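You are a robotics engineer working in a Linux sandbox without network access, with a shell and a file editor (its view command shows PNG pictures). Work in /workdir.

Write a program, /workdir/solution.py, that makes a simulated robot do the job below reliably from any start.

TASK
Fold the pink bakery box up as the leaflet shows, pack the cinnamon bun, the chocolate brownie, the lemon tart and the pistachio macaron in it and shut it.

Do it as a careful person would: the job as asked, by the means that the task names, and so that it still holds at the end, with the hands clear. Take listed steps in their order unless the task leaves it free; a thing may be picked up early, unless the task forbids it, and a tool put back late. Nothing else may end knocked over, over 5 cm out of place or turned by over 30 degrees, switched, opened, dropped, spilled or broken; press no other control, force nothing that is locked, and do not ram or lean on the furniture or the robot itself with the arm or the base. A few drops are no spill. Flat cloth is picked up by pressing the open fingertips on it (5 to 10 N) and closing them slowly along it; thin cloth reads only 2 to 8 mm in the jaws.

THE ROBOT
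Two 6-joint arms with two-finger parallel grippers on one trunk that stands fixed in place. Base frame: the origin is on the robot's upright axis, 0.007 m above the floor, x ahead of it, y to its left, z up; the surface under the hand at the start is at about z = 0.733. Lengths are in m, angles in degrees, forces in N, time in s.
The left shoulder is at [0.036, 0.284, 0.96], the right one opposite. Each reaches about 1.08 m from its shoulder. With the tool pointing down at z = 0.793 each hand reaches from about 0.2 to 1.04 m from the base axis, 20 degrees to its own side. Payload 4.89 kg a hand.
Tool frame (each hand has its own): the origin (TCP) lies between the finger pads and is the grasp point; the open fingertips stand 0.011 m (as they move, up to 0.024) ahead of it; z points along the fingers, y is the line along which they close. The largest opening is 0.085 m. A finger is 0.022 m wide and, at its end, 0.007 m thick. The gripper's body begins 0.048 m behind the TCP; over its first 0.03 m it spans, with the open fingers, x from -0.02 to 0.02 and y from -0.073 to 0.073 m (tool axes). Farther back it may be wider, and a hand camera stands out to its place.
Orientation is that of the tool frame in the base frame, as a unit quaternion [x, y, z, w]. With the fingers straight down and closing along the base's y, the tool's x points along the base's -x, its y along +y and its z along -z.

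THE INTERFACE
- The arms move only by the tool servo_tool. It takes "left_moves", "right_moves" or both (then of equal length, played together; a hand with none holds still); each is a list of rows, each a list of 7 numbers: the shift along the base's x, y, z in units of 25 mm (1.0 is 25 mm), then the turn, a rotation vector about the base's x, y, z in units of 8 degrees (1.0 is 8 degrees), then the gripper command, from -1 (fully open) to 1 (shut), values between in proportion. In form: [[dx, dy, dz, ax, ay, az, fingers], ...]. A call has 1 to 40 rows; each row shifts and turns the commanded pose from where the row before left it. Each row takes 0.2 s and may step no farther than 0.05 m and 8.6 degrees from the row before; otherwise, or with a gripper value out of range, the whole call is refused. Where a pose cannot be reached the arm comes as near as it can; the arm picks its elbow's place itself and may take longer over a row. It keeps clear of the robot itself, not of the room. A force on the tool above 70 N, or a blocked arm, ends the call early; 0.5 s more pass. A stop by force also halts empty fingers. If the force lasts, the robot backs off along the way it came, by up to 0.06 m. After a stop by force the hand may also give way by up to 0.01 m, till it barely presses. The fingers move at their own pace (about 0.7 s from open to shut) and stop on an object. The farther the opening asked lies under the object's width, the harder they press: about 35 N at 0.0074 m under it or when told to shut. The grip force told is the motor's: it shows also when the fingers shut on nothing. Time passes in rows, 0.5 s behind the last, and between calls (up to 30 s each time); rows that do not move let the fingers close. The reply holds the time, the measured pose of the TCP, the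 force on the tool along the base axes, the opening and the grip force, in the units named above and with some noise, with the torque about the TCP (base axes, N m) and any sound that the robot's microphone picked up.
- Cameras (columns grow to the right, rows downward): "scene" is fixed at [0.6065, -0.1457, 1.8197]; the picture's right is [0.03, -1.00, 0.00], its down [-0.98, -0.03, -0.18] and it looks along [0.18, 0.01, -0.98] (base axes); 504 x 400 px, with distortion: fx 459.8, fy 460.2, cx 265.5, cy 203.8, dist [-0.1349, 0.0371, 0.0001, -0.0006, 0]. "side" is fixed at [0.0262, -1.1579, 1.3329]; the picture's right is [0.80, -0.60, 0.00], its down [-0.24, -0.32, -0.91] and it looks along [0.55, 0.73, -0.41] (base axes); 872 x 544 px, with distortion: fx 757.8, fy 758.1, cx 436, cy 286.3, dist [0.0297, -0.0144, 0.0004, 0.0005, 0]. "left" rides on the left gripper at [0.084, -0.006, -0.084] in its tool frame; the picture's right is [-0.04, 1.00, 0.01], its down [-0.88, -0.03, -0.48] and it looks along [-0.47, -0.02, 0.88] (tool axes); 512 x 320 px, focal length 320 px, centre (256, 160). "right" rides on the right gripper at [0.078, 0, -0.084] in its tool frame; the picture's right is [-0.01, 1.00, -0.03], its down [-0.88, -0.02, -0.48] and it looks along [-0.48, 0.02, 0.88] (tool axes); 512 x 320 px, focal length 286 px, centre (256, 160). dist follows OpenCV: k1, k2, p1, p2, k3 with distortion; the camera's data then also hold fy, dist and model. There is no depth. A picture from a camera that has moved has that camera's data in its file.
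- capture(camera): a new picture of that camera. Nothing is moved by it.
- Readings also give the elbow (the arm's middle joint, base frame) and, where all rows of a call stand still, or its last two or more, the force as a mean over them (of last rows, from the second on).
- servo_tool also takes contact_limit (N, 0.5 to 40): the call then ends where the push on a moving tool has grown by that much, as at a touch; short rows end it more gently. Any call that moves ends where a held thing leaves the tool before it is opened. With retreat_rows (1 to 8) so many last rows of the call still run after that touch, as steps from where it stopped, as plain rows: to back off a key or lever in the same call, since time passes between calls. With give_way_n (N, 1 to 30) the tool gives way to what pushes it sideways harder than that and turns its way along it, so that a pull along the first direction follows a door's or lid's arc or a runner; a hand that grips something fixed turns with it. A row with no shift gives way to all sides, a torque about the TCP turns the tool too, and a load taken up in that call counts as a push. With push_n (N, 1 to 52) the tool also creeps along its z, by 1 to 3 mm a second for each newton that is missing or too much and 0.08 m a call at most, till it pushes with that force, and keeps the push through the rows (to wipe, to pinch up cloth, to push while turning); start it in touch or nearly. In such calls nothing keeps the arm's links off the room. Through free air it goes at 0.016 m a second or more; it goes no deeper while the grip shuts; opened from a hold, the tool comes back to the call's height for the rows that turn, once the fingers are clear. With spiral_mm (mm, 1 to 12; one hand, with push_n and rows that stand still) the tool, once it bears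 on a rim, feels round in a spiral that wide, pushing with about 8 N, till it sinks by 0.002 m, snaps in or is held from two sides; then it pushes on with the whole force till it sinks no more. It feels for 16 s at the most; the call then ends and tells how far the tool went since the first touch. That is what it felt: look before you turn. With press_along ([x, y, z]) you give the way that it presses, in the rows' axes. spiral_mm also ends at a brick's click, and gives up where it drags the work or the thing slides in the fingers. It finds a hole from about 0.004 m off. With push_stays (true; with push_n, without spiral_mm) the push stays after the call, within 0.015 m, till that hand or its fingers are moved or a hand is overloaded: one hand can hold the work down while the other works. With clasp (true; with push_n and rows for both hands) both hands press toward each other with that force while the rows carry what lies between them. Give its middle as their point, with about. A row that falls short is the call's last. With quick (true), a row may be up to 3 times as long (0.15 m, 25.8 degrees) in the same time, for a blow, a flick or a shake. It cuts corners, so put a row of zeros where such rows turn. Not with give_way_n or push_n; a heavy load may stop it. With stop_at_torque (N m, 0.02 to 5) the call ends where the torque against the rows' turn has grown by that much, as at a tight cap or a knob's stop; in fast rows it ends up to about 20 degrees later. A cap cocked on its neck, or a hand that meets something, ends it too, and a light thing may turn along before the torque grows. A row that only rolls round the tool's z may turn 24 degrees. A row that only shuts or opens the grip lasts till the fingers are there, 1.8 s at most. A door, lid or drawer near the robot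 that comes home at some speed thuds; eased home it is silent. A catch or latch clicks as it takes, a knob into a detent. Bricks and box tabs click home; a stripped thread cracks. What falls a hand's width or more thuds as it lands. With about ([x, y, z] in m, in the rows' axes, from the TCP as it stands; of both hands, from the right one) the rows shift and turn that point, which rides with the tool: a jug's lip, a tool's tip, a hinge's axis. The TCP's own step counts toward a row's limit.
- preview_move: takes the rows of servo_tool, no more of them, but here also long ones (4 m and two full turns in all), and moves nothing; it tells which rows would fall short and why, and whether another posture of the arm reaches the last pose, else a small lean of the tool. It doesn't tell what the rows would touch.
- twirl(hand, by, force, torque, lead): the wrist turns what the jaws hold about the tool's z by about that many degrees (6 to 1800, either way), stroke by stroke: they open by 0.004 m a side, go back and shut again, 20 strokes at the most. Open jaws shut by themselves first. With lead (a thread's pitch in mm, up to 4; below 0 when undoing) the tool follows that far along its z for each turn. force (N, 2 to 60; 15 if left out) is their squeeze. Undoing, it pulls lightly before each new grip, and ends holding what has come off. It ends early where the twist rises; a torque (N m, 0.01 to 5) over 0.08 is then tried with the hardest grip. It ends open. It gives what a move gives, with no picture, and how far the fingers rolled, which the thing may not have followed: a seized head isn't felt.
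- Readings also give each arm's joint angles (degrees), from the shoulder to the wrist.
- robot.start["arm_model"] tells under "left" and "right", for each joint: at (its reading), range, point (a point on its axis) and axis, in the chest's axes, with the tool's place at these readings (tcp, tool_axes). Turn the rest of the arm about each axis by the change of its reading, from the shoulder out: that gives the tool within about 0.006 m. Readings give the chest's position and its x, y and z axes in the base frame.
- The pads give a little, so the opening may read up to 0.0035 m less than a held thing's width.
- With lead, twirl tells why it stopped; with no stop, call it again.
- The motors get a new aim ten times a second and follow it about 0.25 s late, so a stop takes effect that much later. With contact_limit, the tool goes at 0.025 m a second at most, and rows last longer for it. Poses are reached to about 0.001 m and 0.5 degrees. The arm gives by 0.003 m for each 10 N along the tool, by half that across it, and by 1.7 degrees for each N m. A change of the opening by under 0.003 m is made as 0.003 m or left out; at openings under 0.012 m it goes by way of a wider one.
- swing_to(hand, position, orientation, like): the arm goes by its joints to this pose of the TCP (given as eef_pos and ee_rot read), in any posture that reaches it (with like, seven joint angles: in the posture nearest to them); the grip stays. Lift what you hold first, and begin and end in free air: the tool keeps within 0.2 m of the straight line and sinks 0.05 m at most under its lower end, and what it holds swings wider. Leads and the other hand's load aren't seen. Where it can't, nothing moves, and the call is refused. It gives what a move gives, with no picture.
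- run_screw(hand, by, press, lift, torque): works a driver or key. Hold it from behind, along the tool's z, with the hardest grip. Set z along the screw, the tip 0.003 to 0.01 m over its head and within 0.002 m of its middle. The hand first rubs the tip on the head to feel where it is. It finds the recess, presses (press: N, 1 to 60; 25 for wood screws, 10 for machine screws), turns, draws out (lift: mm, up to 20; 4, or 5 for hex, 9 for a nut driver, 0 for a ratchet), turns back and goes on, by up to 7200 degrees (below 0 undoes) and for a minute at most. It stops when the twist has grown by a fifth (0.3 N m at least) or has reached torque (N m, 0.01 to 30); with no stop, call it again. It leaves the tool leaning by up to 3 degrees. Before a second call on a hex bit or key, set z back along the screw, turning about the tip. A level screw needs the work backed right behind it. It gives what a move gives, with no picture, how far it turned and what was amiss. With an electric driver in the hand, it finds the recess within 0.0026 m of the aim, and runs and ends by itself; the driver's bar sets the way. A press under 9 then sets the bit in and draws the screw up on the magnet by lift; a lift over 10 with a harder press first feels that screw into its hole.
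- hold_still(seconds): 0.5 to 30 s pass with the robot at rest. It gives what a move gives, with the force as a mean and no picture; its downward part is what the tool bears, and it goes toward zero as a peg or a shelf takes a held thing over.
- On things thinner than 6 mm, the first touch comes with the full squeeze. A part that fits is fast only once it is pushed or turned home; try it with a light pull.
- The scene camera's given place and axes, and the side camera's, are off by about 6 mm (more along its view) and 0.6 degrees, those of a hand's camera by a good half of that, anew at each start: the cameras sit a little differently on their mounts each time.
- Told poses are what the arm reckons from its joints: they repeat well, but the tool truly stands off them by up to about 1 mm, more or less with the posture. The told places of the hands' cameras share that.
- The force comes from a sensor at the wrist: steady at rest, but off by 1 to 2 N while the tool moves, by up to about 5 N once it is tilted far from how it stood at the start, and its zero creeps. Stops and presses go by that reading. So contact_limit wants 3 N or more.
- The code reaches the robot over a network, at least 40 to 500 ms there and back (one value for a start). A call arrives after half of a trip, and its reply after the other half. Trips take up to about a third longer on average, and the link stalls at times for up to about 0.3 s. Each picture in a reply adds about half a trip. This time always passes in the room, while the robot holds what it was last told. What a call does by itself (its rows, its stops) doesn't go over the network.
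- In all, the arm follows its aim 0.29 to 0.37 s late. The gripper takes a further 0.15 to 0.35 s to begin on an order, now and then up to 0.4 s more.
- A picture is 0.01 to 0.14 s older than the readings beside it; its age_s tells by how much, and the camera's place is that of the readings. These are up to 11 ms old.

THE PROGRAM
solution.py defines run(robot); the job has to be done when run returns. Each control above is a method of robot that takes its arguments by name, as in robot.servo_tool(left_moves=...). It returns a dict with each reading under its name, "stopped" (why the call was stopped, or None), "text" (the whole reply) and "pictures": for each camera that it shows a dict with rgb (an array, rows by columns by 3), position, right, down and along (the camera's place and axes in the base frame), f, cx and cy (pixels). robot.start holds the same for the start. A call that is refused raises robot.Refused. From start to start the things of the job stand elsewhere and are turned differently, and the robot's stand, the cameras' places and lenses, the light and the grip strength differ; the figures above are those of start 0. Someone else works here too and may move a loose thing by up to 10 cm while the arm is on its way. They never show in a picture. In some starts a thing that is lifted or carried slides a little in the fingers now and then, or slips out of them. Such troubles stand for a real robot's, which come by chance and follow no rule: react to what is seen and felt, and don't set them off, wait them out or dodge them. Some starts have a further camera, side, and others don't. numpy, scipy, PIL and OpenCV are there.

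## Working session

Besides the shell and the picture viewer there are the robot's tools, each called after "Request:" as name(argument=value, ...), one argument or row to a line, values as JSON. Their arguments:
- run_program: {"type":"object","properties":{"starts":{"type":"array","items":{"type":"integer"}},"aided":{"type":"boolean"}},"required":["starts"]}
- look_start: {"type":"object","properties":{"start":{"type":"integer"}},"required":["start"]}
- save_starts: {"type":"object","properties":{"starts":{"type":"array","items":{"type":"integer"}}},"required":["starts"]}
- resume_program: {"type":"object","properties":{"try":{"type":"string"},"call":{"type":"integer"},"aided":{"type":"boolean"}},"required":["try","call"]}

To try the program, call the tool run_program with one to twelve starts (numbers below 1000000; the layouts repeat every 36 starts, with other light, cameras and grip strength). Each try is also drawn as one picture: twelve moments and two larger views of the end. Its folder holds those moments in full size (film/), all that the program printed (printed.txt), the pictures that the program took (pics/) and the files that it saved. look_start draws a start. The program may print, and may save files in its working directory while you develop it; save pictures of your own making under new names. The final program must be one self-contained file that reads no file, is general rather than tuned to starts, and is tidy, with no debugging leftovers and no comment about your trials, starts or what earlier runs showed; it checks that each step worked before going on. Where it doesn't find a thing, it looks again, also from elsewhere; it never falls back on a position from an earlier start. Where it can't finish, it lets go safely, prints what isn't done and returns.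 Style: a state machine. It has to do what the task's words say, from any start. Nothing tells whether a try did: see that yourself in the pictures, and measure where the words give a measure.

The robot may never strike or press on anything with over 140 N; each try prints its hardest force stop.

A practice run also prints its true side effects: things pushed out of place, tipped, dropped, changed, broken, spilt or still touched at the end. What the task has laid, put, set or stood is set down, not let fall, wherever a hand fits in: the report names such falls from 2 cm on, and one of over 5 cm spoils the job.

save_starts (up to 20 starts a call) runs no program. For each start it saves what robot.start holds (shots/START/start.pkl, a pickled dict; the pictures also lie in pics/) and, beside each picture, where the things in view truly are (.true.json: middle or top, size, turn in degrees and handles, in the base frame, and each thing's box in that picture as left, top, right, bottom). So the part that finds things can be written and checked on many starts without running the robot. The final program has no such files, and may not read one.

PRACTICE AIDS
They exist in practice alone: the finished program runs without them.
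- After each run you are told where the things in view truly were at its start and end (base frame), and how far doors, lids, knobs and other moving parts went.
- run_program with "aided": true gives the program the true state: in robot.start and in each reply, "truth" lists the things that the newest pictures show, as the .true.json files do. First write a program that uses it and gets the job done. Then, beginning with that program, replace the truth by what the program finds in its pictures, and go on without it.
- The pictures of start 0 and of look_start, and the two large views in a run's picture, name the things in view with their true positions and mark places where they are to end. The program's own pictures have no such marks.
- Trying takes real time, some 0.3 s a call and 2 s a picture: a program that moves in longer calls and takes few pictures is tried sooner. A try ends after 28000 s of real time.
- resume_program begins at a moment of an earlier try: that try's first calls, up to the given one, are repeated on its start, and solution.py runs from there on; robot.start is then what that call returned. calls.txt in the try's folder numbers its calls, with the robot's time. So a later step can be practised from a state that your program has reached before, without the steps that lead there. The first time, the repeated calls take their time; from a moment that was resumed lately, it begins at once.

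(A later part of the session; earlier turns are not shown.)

View /workdir/v/a.png

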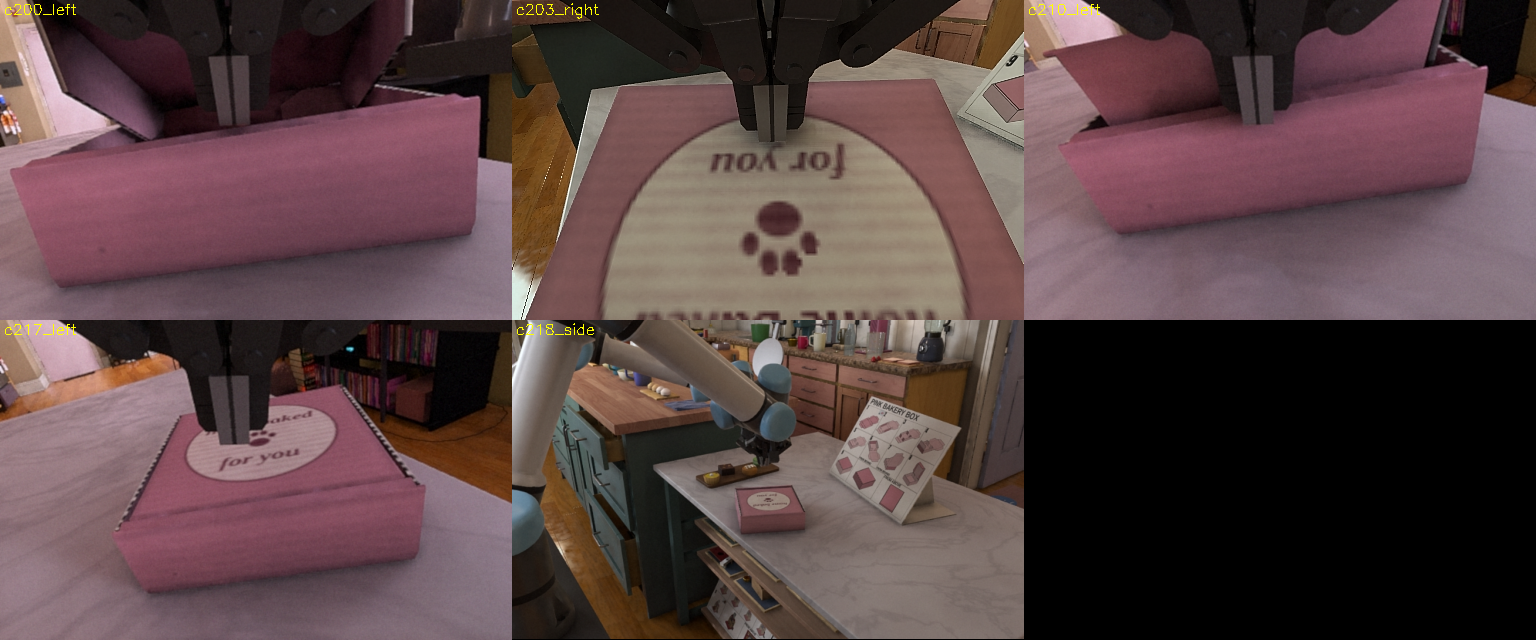

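```bash
cd /workdir; ls; ls dev runs | head -120; cat dev/lib0.py
```

```text
dev
pics
runs
shots
solution.py
start0
v
dev:
dry.py
e1.py
e10.py
e11.py
e12.py
e13.py
e14.py
e15.py
e16.py
e17.py
e18.py
e19.py
e2.py
e20.py
e3.py
e4.py
e5.py
e6.py
e7.py
e8.py
e9.py
kin.py
lay.py
lg.sh
lib0.py
lib1.py
mont.py
rect.py

runs:
003_start0
004_start0
005_start0
006_start0
007_start0
008_start0
009_start0
010_start0
011_start0
012_start6
013_start42
013_start6
014_start0
015_start0
016_start0
017_start0
018_start0
019_start0
020_start0
021_start0
022_start0
023_start0
024_start0
025_start0
026_start0
027_start0
028_start0
029_start0
030_start0
031_start0
032_start0
033_start0
import numpy as np, cv2, pickle, os, time
from scipy.spatial.transform import Rotation as Rot
np.set_printoptions(precision=1, suppress=True, linewidth=200)
HANDS = ('left', 'right')
DOWN = Rot.from_quat([0, 1, 0, 0])
def rx(a): return Rot.from_euler('x', a, degrees=True)
def ry(a): return Rot.from_euler('y', a, degrees=True)
def rz(a): return Rot.from_euler('z', a, degrees=True)
def sind(a): return np.sin(np.radians(a))
def cosd(a): return np.cos(np.radians(a))
def log(*a):
    with open('log.txt', 'a') as f: print(*a, file=f)
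def tiplen(g): return 10.6 - 43.4 + np.sqrt(57.15**2 - (g / 2 - 5.3)**2)
AB = {'right side':'RS','left side':'LS','right front ear':'RFE','left front ear':'LFE','right back ear':'RBE','left back ear':'LBE','front wall':'FW','wall top':'WT','inner wall':'IW','back wall':'BW','lid':'LID','lid flap':'FLAP','right lid wing':'RW','left lid wing':'LW'}
class Arms:
    """all in box frame, mm"""
    def __init__(s, robot, c, yaw, resume=None):
        s.robot = robot; s.dry = 'dry' in robot.start; s.ang = {}; s.shown = {}; s.last = robot.start; s.n = 0; s.t0=time.time()
        s.c = np.array(c, float) * 1000; s.R = rz(yaw)
        s.cmd = {h: (s.pos(h), s.rot(h), 85.0) for h in HANDS}
        if resume:
            s.cmd = pickle.load(open(f'/workdir/runs/{resume[0]}/st{resume[1]}.pkl', 'rb')); s.n = resume[1]
    def pos(s, h): return s.R.inv().apply(np.array(s.last[h + '_eef_pos']) * 1000 - s.c)
    def rot(s, h): return s.R.inv() * Rot.from_quat(s.last[h + '_ee_rot'])
    def force(s, h): return s.R.inv().apply(np.array(s.last[h + '_wrist_force']))
    def tip(s, h): return s.pos(h) + s.rot(h).apply([0, 0, tiplen(s.last[h + '_finger_gap'] * 1000)])
    def path(s, h, wps, step, turn):
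        p, r, g = s.cmd[h]; out = []
        for w in wps:
            q = p if w[0] is None else np.array(w[0], float); t = r if w[1] is None else w[1]
            g2 = g if len(w) < 3 or w[2] is None else w[2]
            rv = (t * r.inv()).as_rotvec(degrees=True)
            n = max(1, int(np.ceil(np.linalg.norm(q - p) / step)), int(np.ceil(np.linalg.norm(rv) / turn)))
            if len(w) > 3: n = max(n, w[3])
            for i in range(1, n + 1):
                out.append((p + (q - p) * i / n, Rot.from_rotvec(rv * i / n, degrees=True) * r, g + (g2 - g) * i / n))
            p, r, g = q, t, g2
        return out
    def report(s, hs=HANDS):
        r = s.last; s.n += 1
        pickle.dump(s.cmd, open(f'st{s.n}.pkl', 'wb'))
        T = s.T = {t['name']: t for t in r.get('truth', [])}
        b = T.get('pink bakery box')
        s.ang.update({AB[n[16:]]: t['now'] for n, t in sorted(T.items()) if 'now' in t and n[16:] in AB})
        new = {k: v for k, v in s.ang.items() if abs(v - s.shown.get(k, 0)) > .9}; s.shown.update(new)
        f = lambda x, d=0: ','.join(f'{v:.{d}f}' for v in x)
        bx = b and f"[{f(s.R.inv().apply(np.array(b['centre'])*1000-s.c))} {(b['yaw']-s.R.as_euler('xyz',degrees=True)[2])%360-180:.0f} {b['tilt']}]"
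        log(f"#{s.n} {r['clock']:.0f}s", *[f"{h[0].upper()}({f(s.tip(h))}) F({f(s.force(h))}) g{r[h+'_finger_gap']*1000:.0f}/{r[h+'_finger_force']:.0f}" for h in hs], 'STOP ' + r['stopped'][-40:] * ('as much' not in r['stopped']) if r['stopped'] else '',
            bx if bx != s.shown.get('box') else '', ' '.join(f'{k}{v:.0f}' for k, v in new.items()))
        s.shown['box'] = bx
    def go(s, step=40, turn=8.0, **kw):
        P = {h: s.path(h, kw.pop(h), step, turn) for h in HANDS if h in kw}
        n = max(len(r) for r in P.values())
        for h in P: P[h] += [P[h][-1]] * (n - len(P[h]))
        for i in range(0, n, 40):
            rows = {}; seq = {}
            for h in P:
                seq[h] = q = [s.cmd[h]] + P[h][i:i + 40]
                rows[h + '_moves'] = [[float(x) for x in (*s.R.apply(b[0] - a[0]) / 25, *s.R.apply((b[1] * a[1].inv()).as_rotvec(degrees=True)) / 8, np.clip(1 - 2 * b[2] / 85, -1, 1))] for a, b in zip(q, q[1:])]
            s.last = s.robot.servo_tool(**rows, **kw)
            for h in P:
                s.cmd[h] = seq[h][-1]
                if s.last['stopped']:
                    m = s.pos(h); best = None
                    for a, b in zip(seq[h], seq[h][1:]):
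                        d = b[0] - a[0]; t = np.clip((m - a[0]) @ d / max(d @ d, 1e-9), 0, 1); p = a[0] + t * d
                        e = np.linalg.norm(p - m)
                        if best is None or e < best[0]: best = (e, (p, Rot.from_rotvec((b[1] * a[1].inv()).as_rotvec() * t) * a[1], b[2]))
                    s.cmd[h] = best[1]
            s.report(list(P))
            if not s.last['stopped'] and not kw.get('push_n'):
                for h in P:
                    e = np.linalg.norm(s.pos(h) - s.cmd[h][0])
                    if e > 22: log('  SHORT', h, round(e))
            if 'ound' in s.last['text'] or 'lick' in s.last['text']: log('  TEXT', [l for l in s.last['text'].split('\n') if 'ound' in l or 'lick' in l])
            if s.last['stopped']: break
        return s.last
    def rel(s, h, d, n=1, g=None): return (s.cmd[h][0] + d, None, g, n)
    def wait(s, t): s.last = s.robot.hold_still(seconds=t); s.report([])
    def cap(s, *cams):
        for cam in cams:
            r = s.robot.capture(camera=cam); s.n += 1
            pickle.dump(s.cmd, open(f'st{s.n}.pkl', 'wb'))
            cv2.imwrite(f'c{s.n:03d}_{cam}.png', r['pictures'][cam]['rgb'][..., ::-1])
        log(f'#{s.n} cap', cams, f'real {time.time()-s.t0:.0f}')
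        return r
def tip(u, v, w, R, g=0.0, n=1, off=(0, 0, 0)):
    return (np.array([u, v, w]) - R.apply(np.array(off) + [0, 0, tiplen(g)]), R, g, n)
def lean(az, t):
    """wrist leans toward azimuth az by t degrees"""
    return Rot.from_rotvec(np.array([-sind(az), cosd(az), 0]) * t, degrees=True)
def sync(A, h): A.cmd[h] = (A.pos(h), A.cmd[h][1], A.cmd[h][2])
def hold(A, h, u, v, w, R, F=30, g=0):
    A.go(**{h: [tip(u, v, w + 70, R, g), tip(u, v, w + 6, R, g, n=4)]})
    A.go(**{h: [A.rel(h, [0, 0, -10], 3), (None, None, None, 3), A.rel(h, [-F * .05, 0, -10], 2)]}, push_n=F, push_stays=True, press_along=[0, 0, -1])
def unhold(A, h, up=90):
    A.go(**{h: [A.rel(h, [0, 0, up], 4)]}); log('resync', A.pos(h) - A.cmd[h][0]); sync(A, h)

def frame(robot):
    T = {t['name']: t for t in robot.start['truth']}
    b = T['pink bakery box']; c = np.array(b['centre']) - [0, 0, 0.0015]
    return c, (b['yaw'] + 360) % 360 - 180
def pose(roll=0, az=0, t=0): return lean(az, t) * rz(roll) * DOWN
def point(A, h, off):
    return A.pos(h) + A.rot(h).apply(np.array(off) + [0, 0, tiplen(A.last[h + '_finger_gap'] * 1000)])
def lift(A, h, c, c2, az, r0, R0, F=14, under=12, top=90, ends=(20, 40)):
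    g = 85; n = np.array([cosd(az), sind(az), 0]); R = lean(az, 3.5) * R0
    off = (0, 42.5 * np.sign(R0.apply([0, 1, 0]) @ n), 0)
    P = lambda d, w, k=1: tip(c[0] + d * n[0], c[1] + d * n[1], w, R, g, n=k, off=off)
    go = lambda w, **k: A.go(**{h: w}, **k)
    w = P(r0 - 15, 90); go([(w[0] + [c2[0] - c[0], c2[1] - c[1] * 1.0 - 25 * (c != c2), 0], *w[1:]), P(r0 - 15, 14, 4)])
    go([P(r0 - 15, -2)], step=1.5, contact_limit=3); z = point(A, h, off)[2] - 3.0; sync(A, h)
    if A.dry: z = 2
    go([P(r0 - 15, z + 8), P(r0 + 8, z + 8, 2)]); f0 = A.force(h)
    for end in ends:
        go([P(r0 + 8, z + 3, 2), P(r0 + 6, z - .5, 2), P(r0 + 3, z - .5, 2)])
        go([P(r0 - 9, z - .5)], step=1.5, contact_limit=5); m = (point(A, h, off) - [*c, 0]) @ n; sync(A, h)
        if A.dry: m = r0
        d = m; e = 3
        for i in range(5):
            d -= e; go([P(d, z - .5, 2)]); e = min(2.5, (F - (A.force(h) - f0) @ n) * 0.28)
            if e < 0.6 or A.dry: break
        log('  edge', round(m, 1), round(d, 1), round(z, 1))
        go([P(d - r0 * (1 - cosd(a)), z + r0 * sind(a)) for a in np.linspace(3, end, end // 5 + 1)])
        go([P(r0 + 8, z + r0 * sind(end) - 3, 2)])
    m = r0; c = c2
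    a0 = np.degrees(np.arcsin((under + 3) / r0))
    go([P(m + 6, z + 2, 3), P(m + 6, z + 2)] + [P(m - 1 - r0 * (1 - cosd(a)), z + r0 * sind(a) - under) for a in np.linspace(a0, top, 13)])
    def Q(th, r=r0 - 12): return P(m - r0 + r * cosd(th) + 1.5 * sind(th), z + 1.5 + r * sind(th) - 1.5 * cosd(th))
    return P, Q
def side(A, s):
    P, Q = lift(A, 'right', (86.5 * s, 45), (86.5 * s, -5), 90 - 90 * s, 53.5, pose(90, -90, 24))
    A.go(right=[Q(a) for a in (100, 110, 120, 130, 139)]); A.wait(30)
    A.go(right=[Q(a) for a in (115, 90, 60)] + [P(25, 90, 2)])
def ear(A, h, su, sv, R, end=158):
    def P(a, z=19, c=14):
        r = np.interp(a, (20, 110), (46, 40))
        return tip(su * (91 - r * sind(a) + c * cosd(a)), sv * (88 + r * cosd(a) + c * sind(a)), z, R)
    A.go(**{h: [P(-32, 90), P(-32, 90), P(-32)]}, step=30)
    A.go(**{h: [P(a) for a in np.linspace(-15, 45, 5)]})
    A.go(**{h: [P(a) for a in np.linspace(60, 90, 3)]})
    A.go(**{h: [P(a) for a in np.linspace(105, end, 5)] + [P(end)] * 8})
    A.go(**{h: [P(a) for a in (130, 105, 80, 65)] + [P(65, 90)]})
def front(A, R0):
    h='left'; az=90; c=(0,91.5); r0=110.5; F=10
    g = 85; n = np.array([0,1.,0]); R = lean(az, 3.5) * R0; off=(0,42.5,0)
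    P = lambda d, w, k=1: tip(0, c[1] + d, w, R, g, n=k, off=off)
    go = lambda w, **k: A.go(**{h: w}, **k)
    go([P(r0 - 15, 90), P(r0 - 15, 14, 4)])
    go([P(r0 - 15, -2)], step=1.5, contact_limit=3); z = point(A, h, off)[2] - 3.0; sync(A, h)
    go([P(r0 - 15, z + 8), P(r0 + 8, z + 8, 2)]); f0 = A.force(h)
    for end in (33,55):
        go([P(r0 + 8, z + 3, 2), P(r0 + 6, z - .5, 2), P(r0 + 3, z - .5, 2)])
        go([P(r0 - 9, z - .5)], step=1.5, contact_limit=5); m = (point(A, h, off) - [*c, 0]) @ n; sync(A, h)
        d = m; e = 3
        for i in range(5):
            d -= e; go([P(d, z - .5, 2)]); e = min(2.5, (F - (A.force(h) - f0) @ n) * 0.28)
            if e < 0.6: break
        log('  edge', round(m, 1), round(d, 1), round(z, 1))
        W=[]
        for a in np.linspace(3, end, end // 5 + 1):
            r=r0-min(a/10,3); W.append(P(d-r0+r*cosd(a), z + r * sind(a)))
        go(W[:-3]); go(W[-3:]+W[-1:]*5)
        go([P(r0 + 8, z + r0 * sind(end) - 12, 4)])
    go([P(r0+6,z+2,3),P(r0-4,z+2,2)]+[P(r0*cosd(a)-2,z+r0*sind(a)-u) for a,u in zip(np.linspace(18,80,11),np.linspace(27,17,11))])
    go([P(60,85,3),P(112,60,3)])
def square(A, h, su, v, R):
    A.go(**{h: [tip(su * 125, v, 90, R), tip(su * 125, v, 42, R, n=3)]})
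    A.go(**{h: [tip(su * 90, v, 42, R)]}, step=3, contact_limit=5); sync(A, h)
    A.go(**{h: [tip(su * 120, v, 42, R, n=6), tip(su * 120, v, 95, R, n=2)]})
```

```bash
cd /workdir/dev; for f in lib1.py e13.py e14.py e15.py e16.py e17.py e20.py lg.sh; do echo "=== $f"; cat $f; done
```

```text
=== lib1.py
U,V,W=np.eye(3)
def reframe(A,d,yaw):
    r=rz(yaw).inv()
    A.c=A.c+A.R.apply(d); A.R=A.R*rz(yaw)
    A.cmd={h:(r.apply(p-d),r*q,g) for h,(p,q,g) in A.cmd.items()}
    log('frame',list(A.c/1000),A.R.as_euler('xyz',degrees=True)[2])
def lidaxes(b): return np.array([0,-cosd(b),sind(b)]), np.array([0,sind(b),cosd(b)])
O=np.array([0,-91.5,1.5])
def behind(b,s,t,n=1,back=0):
    es,en=lidaxes(b)
    return tip(*(O+s*es-(1.5+back)*en),pose(90,-90,t),0,n=n,off=(-11,0,0))
def backwall(A):
    p,q,g=A.cmd['left']; F=np.array([0,93.,0])
    tilt=lambda a:(F+rx(-a).apply(p-F),rx(-a)*q,g)
    A.go(left=[tilt(a) for a in np.linspace(3,26,8)])
    w=behind(17,252,50,4)
    A.go(right=[(w[0]+[0,-70,0],*w[1:]),w]); A.cap('side')
    A.go(left=[tilt(a) for a in np.linspace(23,0,8)]); A.cap('side')
    for bs in ((25,33,41,49),(57,65,73,81),(89,95),(100,),(104,)):
        A.go(right=[behind(b,np.interp(b,(17,50),(252,245)),np.interp(b,(50,90),(50,25))) for b in bs])
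    A.wait(8)
    A.go(right=[behind(b,245,np.interp(b,(50,90),(50,25))) for b in (95,85,75,65,55,45,35)]+[behind(30,310,50),behind(55,330,40)])
def twist(A,sg,b0=32):
    r0=46 if sg else 47
    def at(b,th,psi,g,n=1,out=0,lap=15):
        es,en=lidaxes(b); gam=15 if sg else 85
        H,ea,eh=(O+184*es+82*sg*U,sg*U,es) if sg else (O+226.5*es,es,-U)
        D=lambda a: cosd(a)*ea+sind(a)*en
        t,d=D(psi),D(psi+90)
        z=-cosd(gam)*eh-sind(gam)*t; x=cosd(gam)*t-sind(gam)*eh
        C=H+r0*D(th)+1.5*D(th-90)-lap*t-out*d
        X=x if sg else -x
        return tip(*(C+11*x+g/2*d),Rot.from_matrix(np.c_[X,np.cross(z,X),z]),g,n=n)
    A.go(right=[at(68,0,45,60,3,40)]+[at(b,0,45,60,1,40) for b in np.linspace(62,b0,7)])
    A.go(right=[at(b0,0,45,20,5)])
    A.go(right=[at(b0,th,psi,g,2) for th,psi,g in ((15,52,15),(30,60,12),(50,70,9),(70,82,6))])
    A.go(right=[at(b0,a,a+8,6) for a in (80,87,94,100)]); A.cap('right')
    A.go(right=[at(b0,a,np.interp(a,(50,100),(80,108)),g,2) for a,g in ((90,14),(75,24),(60,34),(45,44))])
    A.go(right=[at(b,45,80,44) for b in np.linspace(b0+5,68,5)])
def press(A,sg,end=174):
    H,ea,R,off=((82*sg,-235,1.5),sg*U,pose(90,-90,15),(11,0,0)) if sg else ((0,-318,1.5),-V,pose(0,180,10),(11,0,0))
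    D=lambda a: cosd(a)*ea+sind(a)*W
    def at(th,n=1,up=0): return tip(*(H+37*D(th)+1.5*D(th-90)+np.interp(th,(30,90,135),(26,13,7))*ea+up*W),R,0,n=n,off=off)
    A.go(right=[at(20,3,90),at(20,4)])
    for k in ((35,50,65),(80,95,110),(125,140,152),(162,170,end)):
        A.go(right=[at(a,2) for a in k])
    A.wait(10)
    A.go(right=[at(a) for a in (160,145,130,115,100,85,70)]+[at(70,3,70)])
def reraise(A):
    p,q,g=A.cmd['left']; p=p+[0,0,8]; F=np.array([0,93.,0])
    tilt=lambda a:(F+rx(-a).apply(p-F),rx(-a)*q,g)
    A.go(right=[tip(0,-400,170,pose(90,-90,50))])
    A.go(left=[tilt(a) for a in np.linspace(0,26,9)])
    w=behind(17,208,50,4)
    A.go(right=[(w[0]+[0,-70,0],*w[1:]),w])
    A.go(left=[tilt(a) for a in np.linspace(23,0,8)])
    A.go(right=[behind(b,np.interp(b,(17,50),(208,203)),np.interp(b,(50,90),(50,30))) for b in np.linspace(25,105,11)])
    A.wait(8)
    A.go(right=[behind(b,203,np.interp(b,(50,90),(50,30))) for b in (95,85,75,65,55,45,35)]+[behind(30,270,50)])
def over(al,rho=150,n=1,dv=0,dw=0,t=30):
    es,en=lidaxes(90+al)
    return tip(*(O+[0,dv,53.1+dw]+rho*es-1.5*en),pose(90,-90,t),0,n=n,off=(np.interp(al,(50,70),(-11,11)),0,0))
=== e13.py
def roll(A, R):
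    at=lambda v,w,n=1: tip(0,v,w,R,0,n=n)
    A.go(left=[tip(0,165,130,R,85,n=3),at(222,130,4),at(222,130,3),at(222,48,4)])
    A.go(left=[at(91.5+110*cosd(a)+15,110*sind(a)-u) for a,u in zip((40,50,60,70,80,90),(22,20,18,16,14,11))])
    for pts in ([(94,96),(82,90),(72,83)],[(60,70),(52,57)],[(50,44)],[(54,33)],[(58,28)]):
        A.go(left=[at(v,w) for v,w in pts], step=8)
    A.cap('left'); A.wait(8)
    A.go(left=[at(50,44),at(52,60),at(70,90),at(90,125)],step=12)
    B=lambda v,w,g=85,n=1: tip(0,v,w,R,g,n=n,off=(0,g/2,0))
    A.go(left=[B(145,115,85,4),B(145,115,85,2),B(145,30,85,4)])
    A.go(left=[B(93+53*cosd(a),53*sind(a)-9) for a in (45,55,65,75,85,90)]); A.cap('left')
    A.go(left=[B(93,44,52,5)])
    A.go(left=[B(93,32,52,3)])
    A.go(left=[B(93,20,48,3)]); A.cap('left')
    A.go(left=[B(93,14,36,3)])
    A.go(left=[B(93,14,20,3)])
    A.go(left=[B(91,14,6,3),B(91,14,6,3)])
    A.go(left=[B(108,14,40,3),B(108,14,40,2)])
    A.go(left=[B(108,100,40,3)]); A.cap('left')
def run(robot):
    A = Arms(robot, *frame(robot))
    bad=lambda k,v: not A.dry and A.ang[k]<v
    A.go(right=[tip(-80,-60,200,pose(90,-90,24),85)], left=[tip(-15,150,200,pose(-90,135,17),0)])
    hold(A,'left',3,72,5,pose(-90,135,17),40)
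    side(A,-1)
    if bad('RS',60): return
    side(A,1)
    if bad('LS',60): return
    ear(A,'right',1,-1,pose(90))
    if bad('LBE',50): return
    ear(A,'right',-1,-1,pose(90))
    unhold(A,'left',110); hold(A,'left',-60,185,5,pose(0,135,17),30)
    ear(A,'right',1,1,pose(90))
    square(A,'right',1,0,pose(90))
    hold(A,'right',0,-48,5,pose(90,-90,18),35)
    unhold(A,'left',110)
    RL=pose(0,180,12)
    ear(A,'left',-1,1,pose(0,135,17))
    square(A,'left',-1,70,pose(0,135,17))
    front(A,RL)
    if bad('FW',20): return
    roll(A,RL)
=== e14.py
def earhold(A):
    R=pose(90,-90,10)
    at=lambda w,g,n=1: tip(-1,-92,w,R,g,n=n)
    A.go(right=[at(100,80,4),at(62,80,4)]); A.cap('right')
    A.go(right=[at(57,80,2),at(54,72,2)])
    A.go(right=[at(49,62,3)])
    A.go(right=[at(44,62,2)])
    A.go(right=[at(38,62,2)]); A.cap('right')
def roll(A, R):
    at=lambda v,w,n=1: tip(0,v,w,R,0,n=n)
    A.go(left=[tip(0,165,130,R,85,n=3),at(222,130,4),at(222,130,3),at(222,48,4)])
    A.go(left=[at(91.5+110*cosd(a)+15,110*sind(a)-u) for a,u in zip((40,50,60,70,80,90),(22,20,18,15,11,6))])
    for pts in ([(92,103),(76,99)],[(65,92),(56,83)],[(50,71),(47,58)],[(47,49),(50,41)],[(54,35),(59,30)],[(62,28)]):
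        A.go(left=[at(v,w) for v,w in pts], step=8)
    A.cap('left'); A.wait(8)
    A.go(left=[at(50,41),at(48,58),at(60,85),at(90,125)],step=12)
    B=lambda v,w,g=85,n=1,t=0: tip(0,v,w,lean(90,t)*R,g,n=n,off=(0,g/2,0))
    A.go(left=[B(145,115,85,4),B(145,115,85,2),B(145,30,85,4,10)])
    A.go(left=[B(93+53*cosd(a),53*sind(a)-10,85,1,10+(a-45)*.45) for a in (45,55,65,75,85,90)])
    A.go(left=[B(93,43,53,5,30),B(93,43,53,2,30)]); A.cap('left')
    for th,bw in ((90,40),(105,34),(120,28),(135,23),(150,19),(165,17),(180,16)):
        av,aw=84.5-39*sind(th)+1.5*cosd(th),54.6+39*cosd(th)+1.5*sind(th)
        A.go(left=[B(93,bw,np.hypot(93-av,aw-bw),3,np.degrees(np.arctan2(aw-bw,93-av))*(th<180))])
    A.go(left=[B(90.5,16,5,3),B(90.5,16,5,3)]); A.cap('left')
    A.go(left=[B(103,16,30,3),B(103,16,30,2)])
    A.go(left=[B(103,100,30,3)]); A.cap('left')
def run(robot):
    A = Arms(robot, [0.749,-0.244,0.7325], -13, resume=('022_start0',94))
    RL=pose(0,180,12)
    unhold(A,'right',110)
    earhold(A)
    if min(A.ang['LS'],A.ang['RS'])>86: roll(A,RL)
=== e15.py
def run(robot):
    A = Arms(robot, [0.749,-0.244,0.7325], -13, resume=('023_start0',126))
    R=pose(0,180,12)
    B=lambda v,w,g=85,n=1,t=0: tip(0,v,w,lean(90,t)*R,g,n=n,off=(0,g/2,0))
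    A.go(right=[A.rel('right',[0,0,70],5)])
    Q=pose(90,-90,35)
    A.go(right=[tip(40,-20,110,Q,0,n=5),tip(64,25,85,Q,0,n=3),tip(64,94.5,85,Q,0,n=3),tip(64,94.5,64,Q,0,n=3)])
    for F in range(5):
        A.go(right=[A.rel('right',[0,0,-4],2)])
    A.go(right=[tip(64,94.5,85,Q,0,n=3),tip(64,25,85,Q,0,n=3),tip(45,25,45,Q,0,n=5)]); A.cap('right')
    A.go(left=[B(125,16,75,3),B(125,16,75,2)]); A.wait(1)
    A.go(left=[B(125,100,75,3)]); A.cap('left')
=== e16.py
U,V,W=np.eye(3)
def reframe(A,d,yaw):
    r=rz(yaw).inv()
    A.c=A.c+A.R.apply(d); A.R=A.R*rz(yaw)
    A.cmd={h:(r.apply(p-d),r*q,g) for h,(p,q,g) in A.cmd.items()}
    log('frame',list(A.c/1000),A.R.as_euler('xyz',degrees=True)[2])
def lidaxes(b): return np.array([0,-cosd(b),sind(b)]), np.array([0,sind(b),cosd(b)])
O=np.array([0,-91.5,1.5])
def behind(b,s,t,n=1,back=0):
    es,en=lidaxes(b)
    return tip(*(O+s*es-(1.5+back)*en),pose(90,-90,t),0,n=n,off=(-11,0,0))
def backwall(A):
    p,q,g=A.cmd['left']; F=np.array([0,93.,0])
    tilt=lambda a:(F+rx(-a).apply(p-F),rx(-a)*q,g)
    A.go(left=[tilt(a) for a in np.linspace(3,26,8)])
    w=behind(17,252,50,4)
    A.go(right=[(w[0]+[0,-70,0],*w[1:]),w]); A.cap('side')
    A.go(left=[tilt(a) for a in np.linspace(23,0,8)]); A.cap('side')
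    for bs in ((25,33,41,49),(57,65,73,81),(89,95),(100,),(104,)):
        A.go(right=[behind(b,np.interp(b,(17,50),(252,245)),np.interp(b,(50,90),(50,25))) for b in bs])
    A.wait(8)
    A.go(right=[behind(b,245,np.interp(b,(50,90),(50,25))) for b in (95,85,75,65,55,45,35)]+[behind(30,310,50),behind(55,330,40)])
def crease(A,sg,b0=28,end=174):
    r0=46 if sg else 47; lap=13
    def at(b,th,psi,gam,g,n=1,out=0):
        es,en=lidaxes(b)
        H,ea,eh=(O+184*es+82*sg*U,sg*U,es) if sg else (O+226.5*es,es,-U)
        if not sg: gam=85
        D=lambda a: cosd(a)*ea+sind(a)*en
        t,d=D(psi),D(psi+90)
        z=-cosd(gam)*eh-sind(gam)*t; x=cosd(gam)*t-sind(gam)*eh
        C=H+r0*D(th)+1.5*D(th-90)-lap*D(max(th,psi))-out*d
        X=x if sg else -x
        return tip(*(C+11*x+g/2*d),Rot.from_matrix(np.c_[X,np.cross(z,X),z]),g,n=n)
    A.go(right=[at(65,0,45,15,58,3,40)])
    A.go(right=[at(b,0,45,15,58,1,40) for b in np.linspace(60,b0,7)]); A.cap('right')
    A.go(right=[at(b0,0,45,15,18,5)]); A.cap('right')
    A.go(right=[at(b0,a,45+a,15,18) for a in np.linspace(0,45,8)]); A.cap('right')
    A.go(right=[at(b0,a,90,15,18) for a in np.linspace(55,115,7)])
    A.go(right=[at(b0*(1-k),115+10*k,90,15+50*k,18) for k in np.linspace(.1,1,10)])
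    A.go(right=[at(0,a,90,65,18) for a in np.linspace(135,end,6)]); A.cap('right')
    A.wait(10)
    A.go(right=[at(0,a,90,65,18) for a in (160,145,130)]+[at(b0*k,130-50*k,90,65,18+20*k) for k in np.linspace(.2,1,5)]+[at(b,80,90,65,38) for b in (40,52)])
    A.go(right=[A.rel('right',[0,0,60])])
def run(robot):
    A = Arms(robot, [0.749,-0.244,0.7325], -13, resume=('026_start0',133))
    A.go(right=[A.rel('right',[0,-20,60],3),tip(0,-300,230,pose(90,-90,40))])
    p,q,g=A.cmd['left']; d=np.array([-40.,0,0])
    A.go(left=[(rz(-15).apply(p)+d+[0,0,1],rz(-15)*q,g,8)]); reframe(A,d,-15)
    A.go(right=[tip(0,-400,200,pose(90,-90,50))])
    backwall(A)
    if A.ang['BW']<30: return
    A.go(left=[A.rel('left',[0,0,0],3,30),A.rel('left',[0,0,0],2),A.rel('left',[0,0,80],3)])
    hold(A,'left',0,0,5,pose(-90,135,17),40)
    crease(A,-1); A.cap('side')
    if A.ang['RW']<60: return
    crease(A,1); crease(A,0); A.cap('side')
=== e17.py
U,V,W=np.eye(3)
def reframe(A,d,yaw):
    r=rz(yaw).inv()
    A.c=A.c+A.R.apply(d); A.R=A.R*rz(yaw)
    A.cmd={h:(r.apply(p-d),r*q,g) for h,(p,q,g) in A.cmd.items()}
    log('frame',list(A.c/1000),A.R.as_euler('xyz',degrees=True)[2])
def lidaxes(b): return np.array([0,-cosd(b),sind(b)]), np.array([0,sind(b),cosd(b)])
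O=np.array([0,-91.5,1.5])
def behind(b,s,t,n=1,back=0):
    es,en=lidaxes(b)
    return tip(*(O+s*es-(1.5+back)*en),pose(90,-90,t),0,n=n,off=(-11,0,0))
def backwall(A):
    p,q,g=A.cmd['left']; F=np.array([0,93.,0])
    tilt=lambda a:(F+rx(-a).apply(p-F),rx(-a)*q,g)
    A.go(left=[tilt(a) for a in np.linspace(3,26,8)])
    w=behind(17,252,50,4)
    A.go(right=[(w[0]+[0,-70,0],*w[1:]),w]); A.cap('side')
    A.go(left=[tilt(a) for a in np.linspace(23,0,8)]); A.cap('side')
    for bs in ((25,33,41,49),(57,65,73,81),(89,95),(100,),(104,)):
        A.go(right=[behind(b,np.interp(b,(17,50),(252,245)),np.interp(b,(50,90),(50,25))) for b in bs])
    A.wait(8)
    A.go(right=[behind(b,245,np.interp(b,(50,90),(50,25))) for b in (95,85,75,65,55,45,35)]+[behind(30,310,50),behind(55,330,40)])
def twist(A,sg,b0=32):
    r0=46 if sg else 47
    def at(b,th,psi,g,n=1,out=0,lap=15):
        es,en=lidaxes(b); gam=15 if sg else 85
        H,ea,eh=(O+184*es+82*sg*U,sg*U,es) if sg else (O+226.5*es,es,-U)
        D=lambda a: cosd(a)*ea+sind(a)*en
        t,d=D(psi),D(psi+90)
        z=-cosd(gam)*eh-sind(gam)*t; x=cosd(gam)*t-sind(gam)*eh
        C=H+r0*D(th)+1.5*D(th-90)-lap*t-out*d
        X=x if sg else -x
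        return tip(*(C+11*x+g/2*d),Rot.from_matrix(np.c_[X,np.cross(z,X),z]),g,n=n)
    A.go(right=[at(68,0,45,60,3,40)]+[at(b,0,45,60,1,40) for b in np.linspace(62,b0,7)])
    A.go(right=[at(b0,0,45,20,5)])
    A.go(right=[at(b0,th,psi,g,2) for th,psi,g in ((15,52,15),(30,60,12),(50,70,9),(70,82,6))])
    A.go(right=[at(b0,a,a+8,6) for a in (80,87,94,100)]); A.cap('right')
    A.go(right=[at(b0,a,np.interp(a,(50,100),(80,108)),g,2) for a,g in ((90,14),(75,24),(60,34),(45,44))])
    A.go(right=[at(b,45,80,44) for b in np.linspace(b0+5,68,5)])
def press(A,sg,end=174):
    H,ea,R,off=((82*sg,-235,1.5),sg*U,pose(90,-90,15),(11,0,0)) if sg else ((0,-318,1.5),-V,pose(0,180,10),(11,0,0))
    D=lambda a: cosd(a)*ea+sind(a)*W
    def at(th,n=1,up=0): return tip(*(H+37*D(th)+1.5*D(th-90)+np.interp(th,(30,90,135),(26,13,7))*ea+up*W),R,0,n=n,off=off)
    A.go(right=[at(20,3,90),at(20,4)])
    for k in ((35,50,65),(80,95,110),(125,140,152),(162,170,end)):
        A.go(right=[at(a,2) for a in k])
    A.wait(10)
    A.go(right=[at(a) for a in (160,145,130,115,100,85,70)]+[at(70,3,70)])
def run(robot):
    A = Arms(robot, [0.7100251974085905,-0.2350019578262454,0.7325], -28, resume=('027_start0',148))
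    A.go(left=[A.rel('left',[0,0,0],3,1),A.rel('left',[0,0,-8],3)])
    for sg in (-1,1,0): twist(A,sg)
    A.cap('side')
    if min(A.ang['RW'],A.ang['LW'])<25: return
    R=pose(90,-90,0)
    at=lambda b,n=1: tip(*(O+165*lidaxes(b)[0]+1.5*lidaxes(b)[1]),pose(0,90,min(b,15)),0,n=n,off=(0,-7,0))
    A.go(right=[A.rel('right',[0,0,30]),(at(55)[0]+[0,0,110],*at(55)[1:]),at(55,4)]+[at(b) for b in np.linspace(50,0,11)]+[at(-.5,10)])
    A.go(right=[A.rel('right',[0,0,90],4)])
    for sg in (-1,1,0): press(A,sg)
    A.cap('side')
=== e20.py
def shut(A):
    RL=pose(-90,100,45)
    hold(A,'left',0,81,65,RL,12)
    A.go(right=[behind(30,203,50,3)]+[behind(b,203,np.interp(b,(50,90),(50,30))) for b in np.linspace(35,90,8)])
    A.go(right=[over(a,np.interp(a,(50,70),(150,128)),2) for a in (10,20,30,40,50,58,64)]); A.cap('left')
    A.go(left=[(A.pos('left')+[0,8,8],None,None,2)]); sync(A,'left')
    R=pose(-90,110,30)
    def onflap(e,ph,n=2,out=0,r=27):
        D=lambda a:cosd(a)*V+sind(a)*W
        return tip(*(O+[0,0,53.1]+173.4*D(e)+r*D(e-ph)+(1.5+out)*D(e-ph+90)),R,0,n=n,off=(-11,0,0))
    A.go(left=[tip(0,150,85,RL,0,3),tip(0,150,150,R,0,3),onflap(26,47,3,25),onflap(26,50,3),onflap(25,56)]); A.cap('right')
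    S=lambda v,w,n:tip(0,v,w,pose(90,-90,30),0,n=n,off=(-11,0,0))
    A.go(right=[A.rel('right',[0,-15,25],2),S(-105,90,4),S(-100,44,3),S(-94,44,2)])
    for k in (((24,65),(23,80)),((22,92),(20,103)),((16,104),),((13,102),),((11,98),)):
        A.go(left=[onflap(e,ph) for e,ph in k])
    A.cap('left')
    A.go(right=[S(-102,44,2),S(-102,90,2),over(70,110,4),over(78,110,3)])
    A.go(left=[A.rel('left',[0,40,15],3),A.rel('left',[0,20,60],2)])
    A.go(right=[over(a,110,2) for a in (82,86,90,91.5)])
    A.wait(10)
    A.go(right=[over(90,110,4,0,90)]); A.wait(20); A.cap('left','side')
def run(robot):
    A = Arms(robot, [0.7100251974085905,-0.2350019578262454,0.7325], -28, resume=('028_start0',187))
    reraise(A)
    A.go(left=[A.rel('left',[0,0,0],3,30),A.rel('left',[0,0,0],2),A.rel('left',[0,0,80],3)])
    shut(A)
=== lg.sh
#!/bin/bash
cd /workdir; date; N=$(ls runs | tail -1 | cut -d_ -f1); for D in runs/${N}_*; do echo $D; sed 's/  */ /g; s/-0,/0,/g; s/-0)/0)/g' $D/log.txt; done
```

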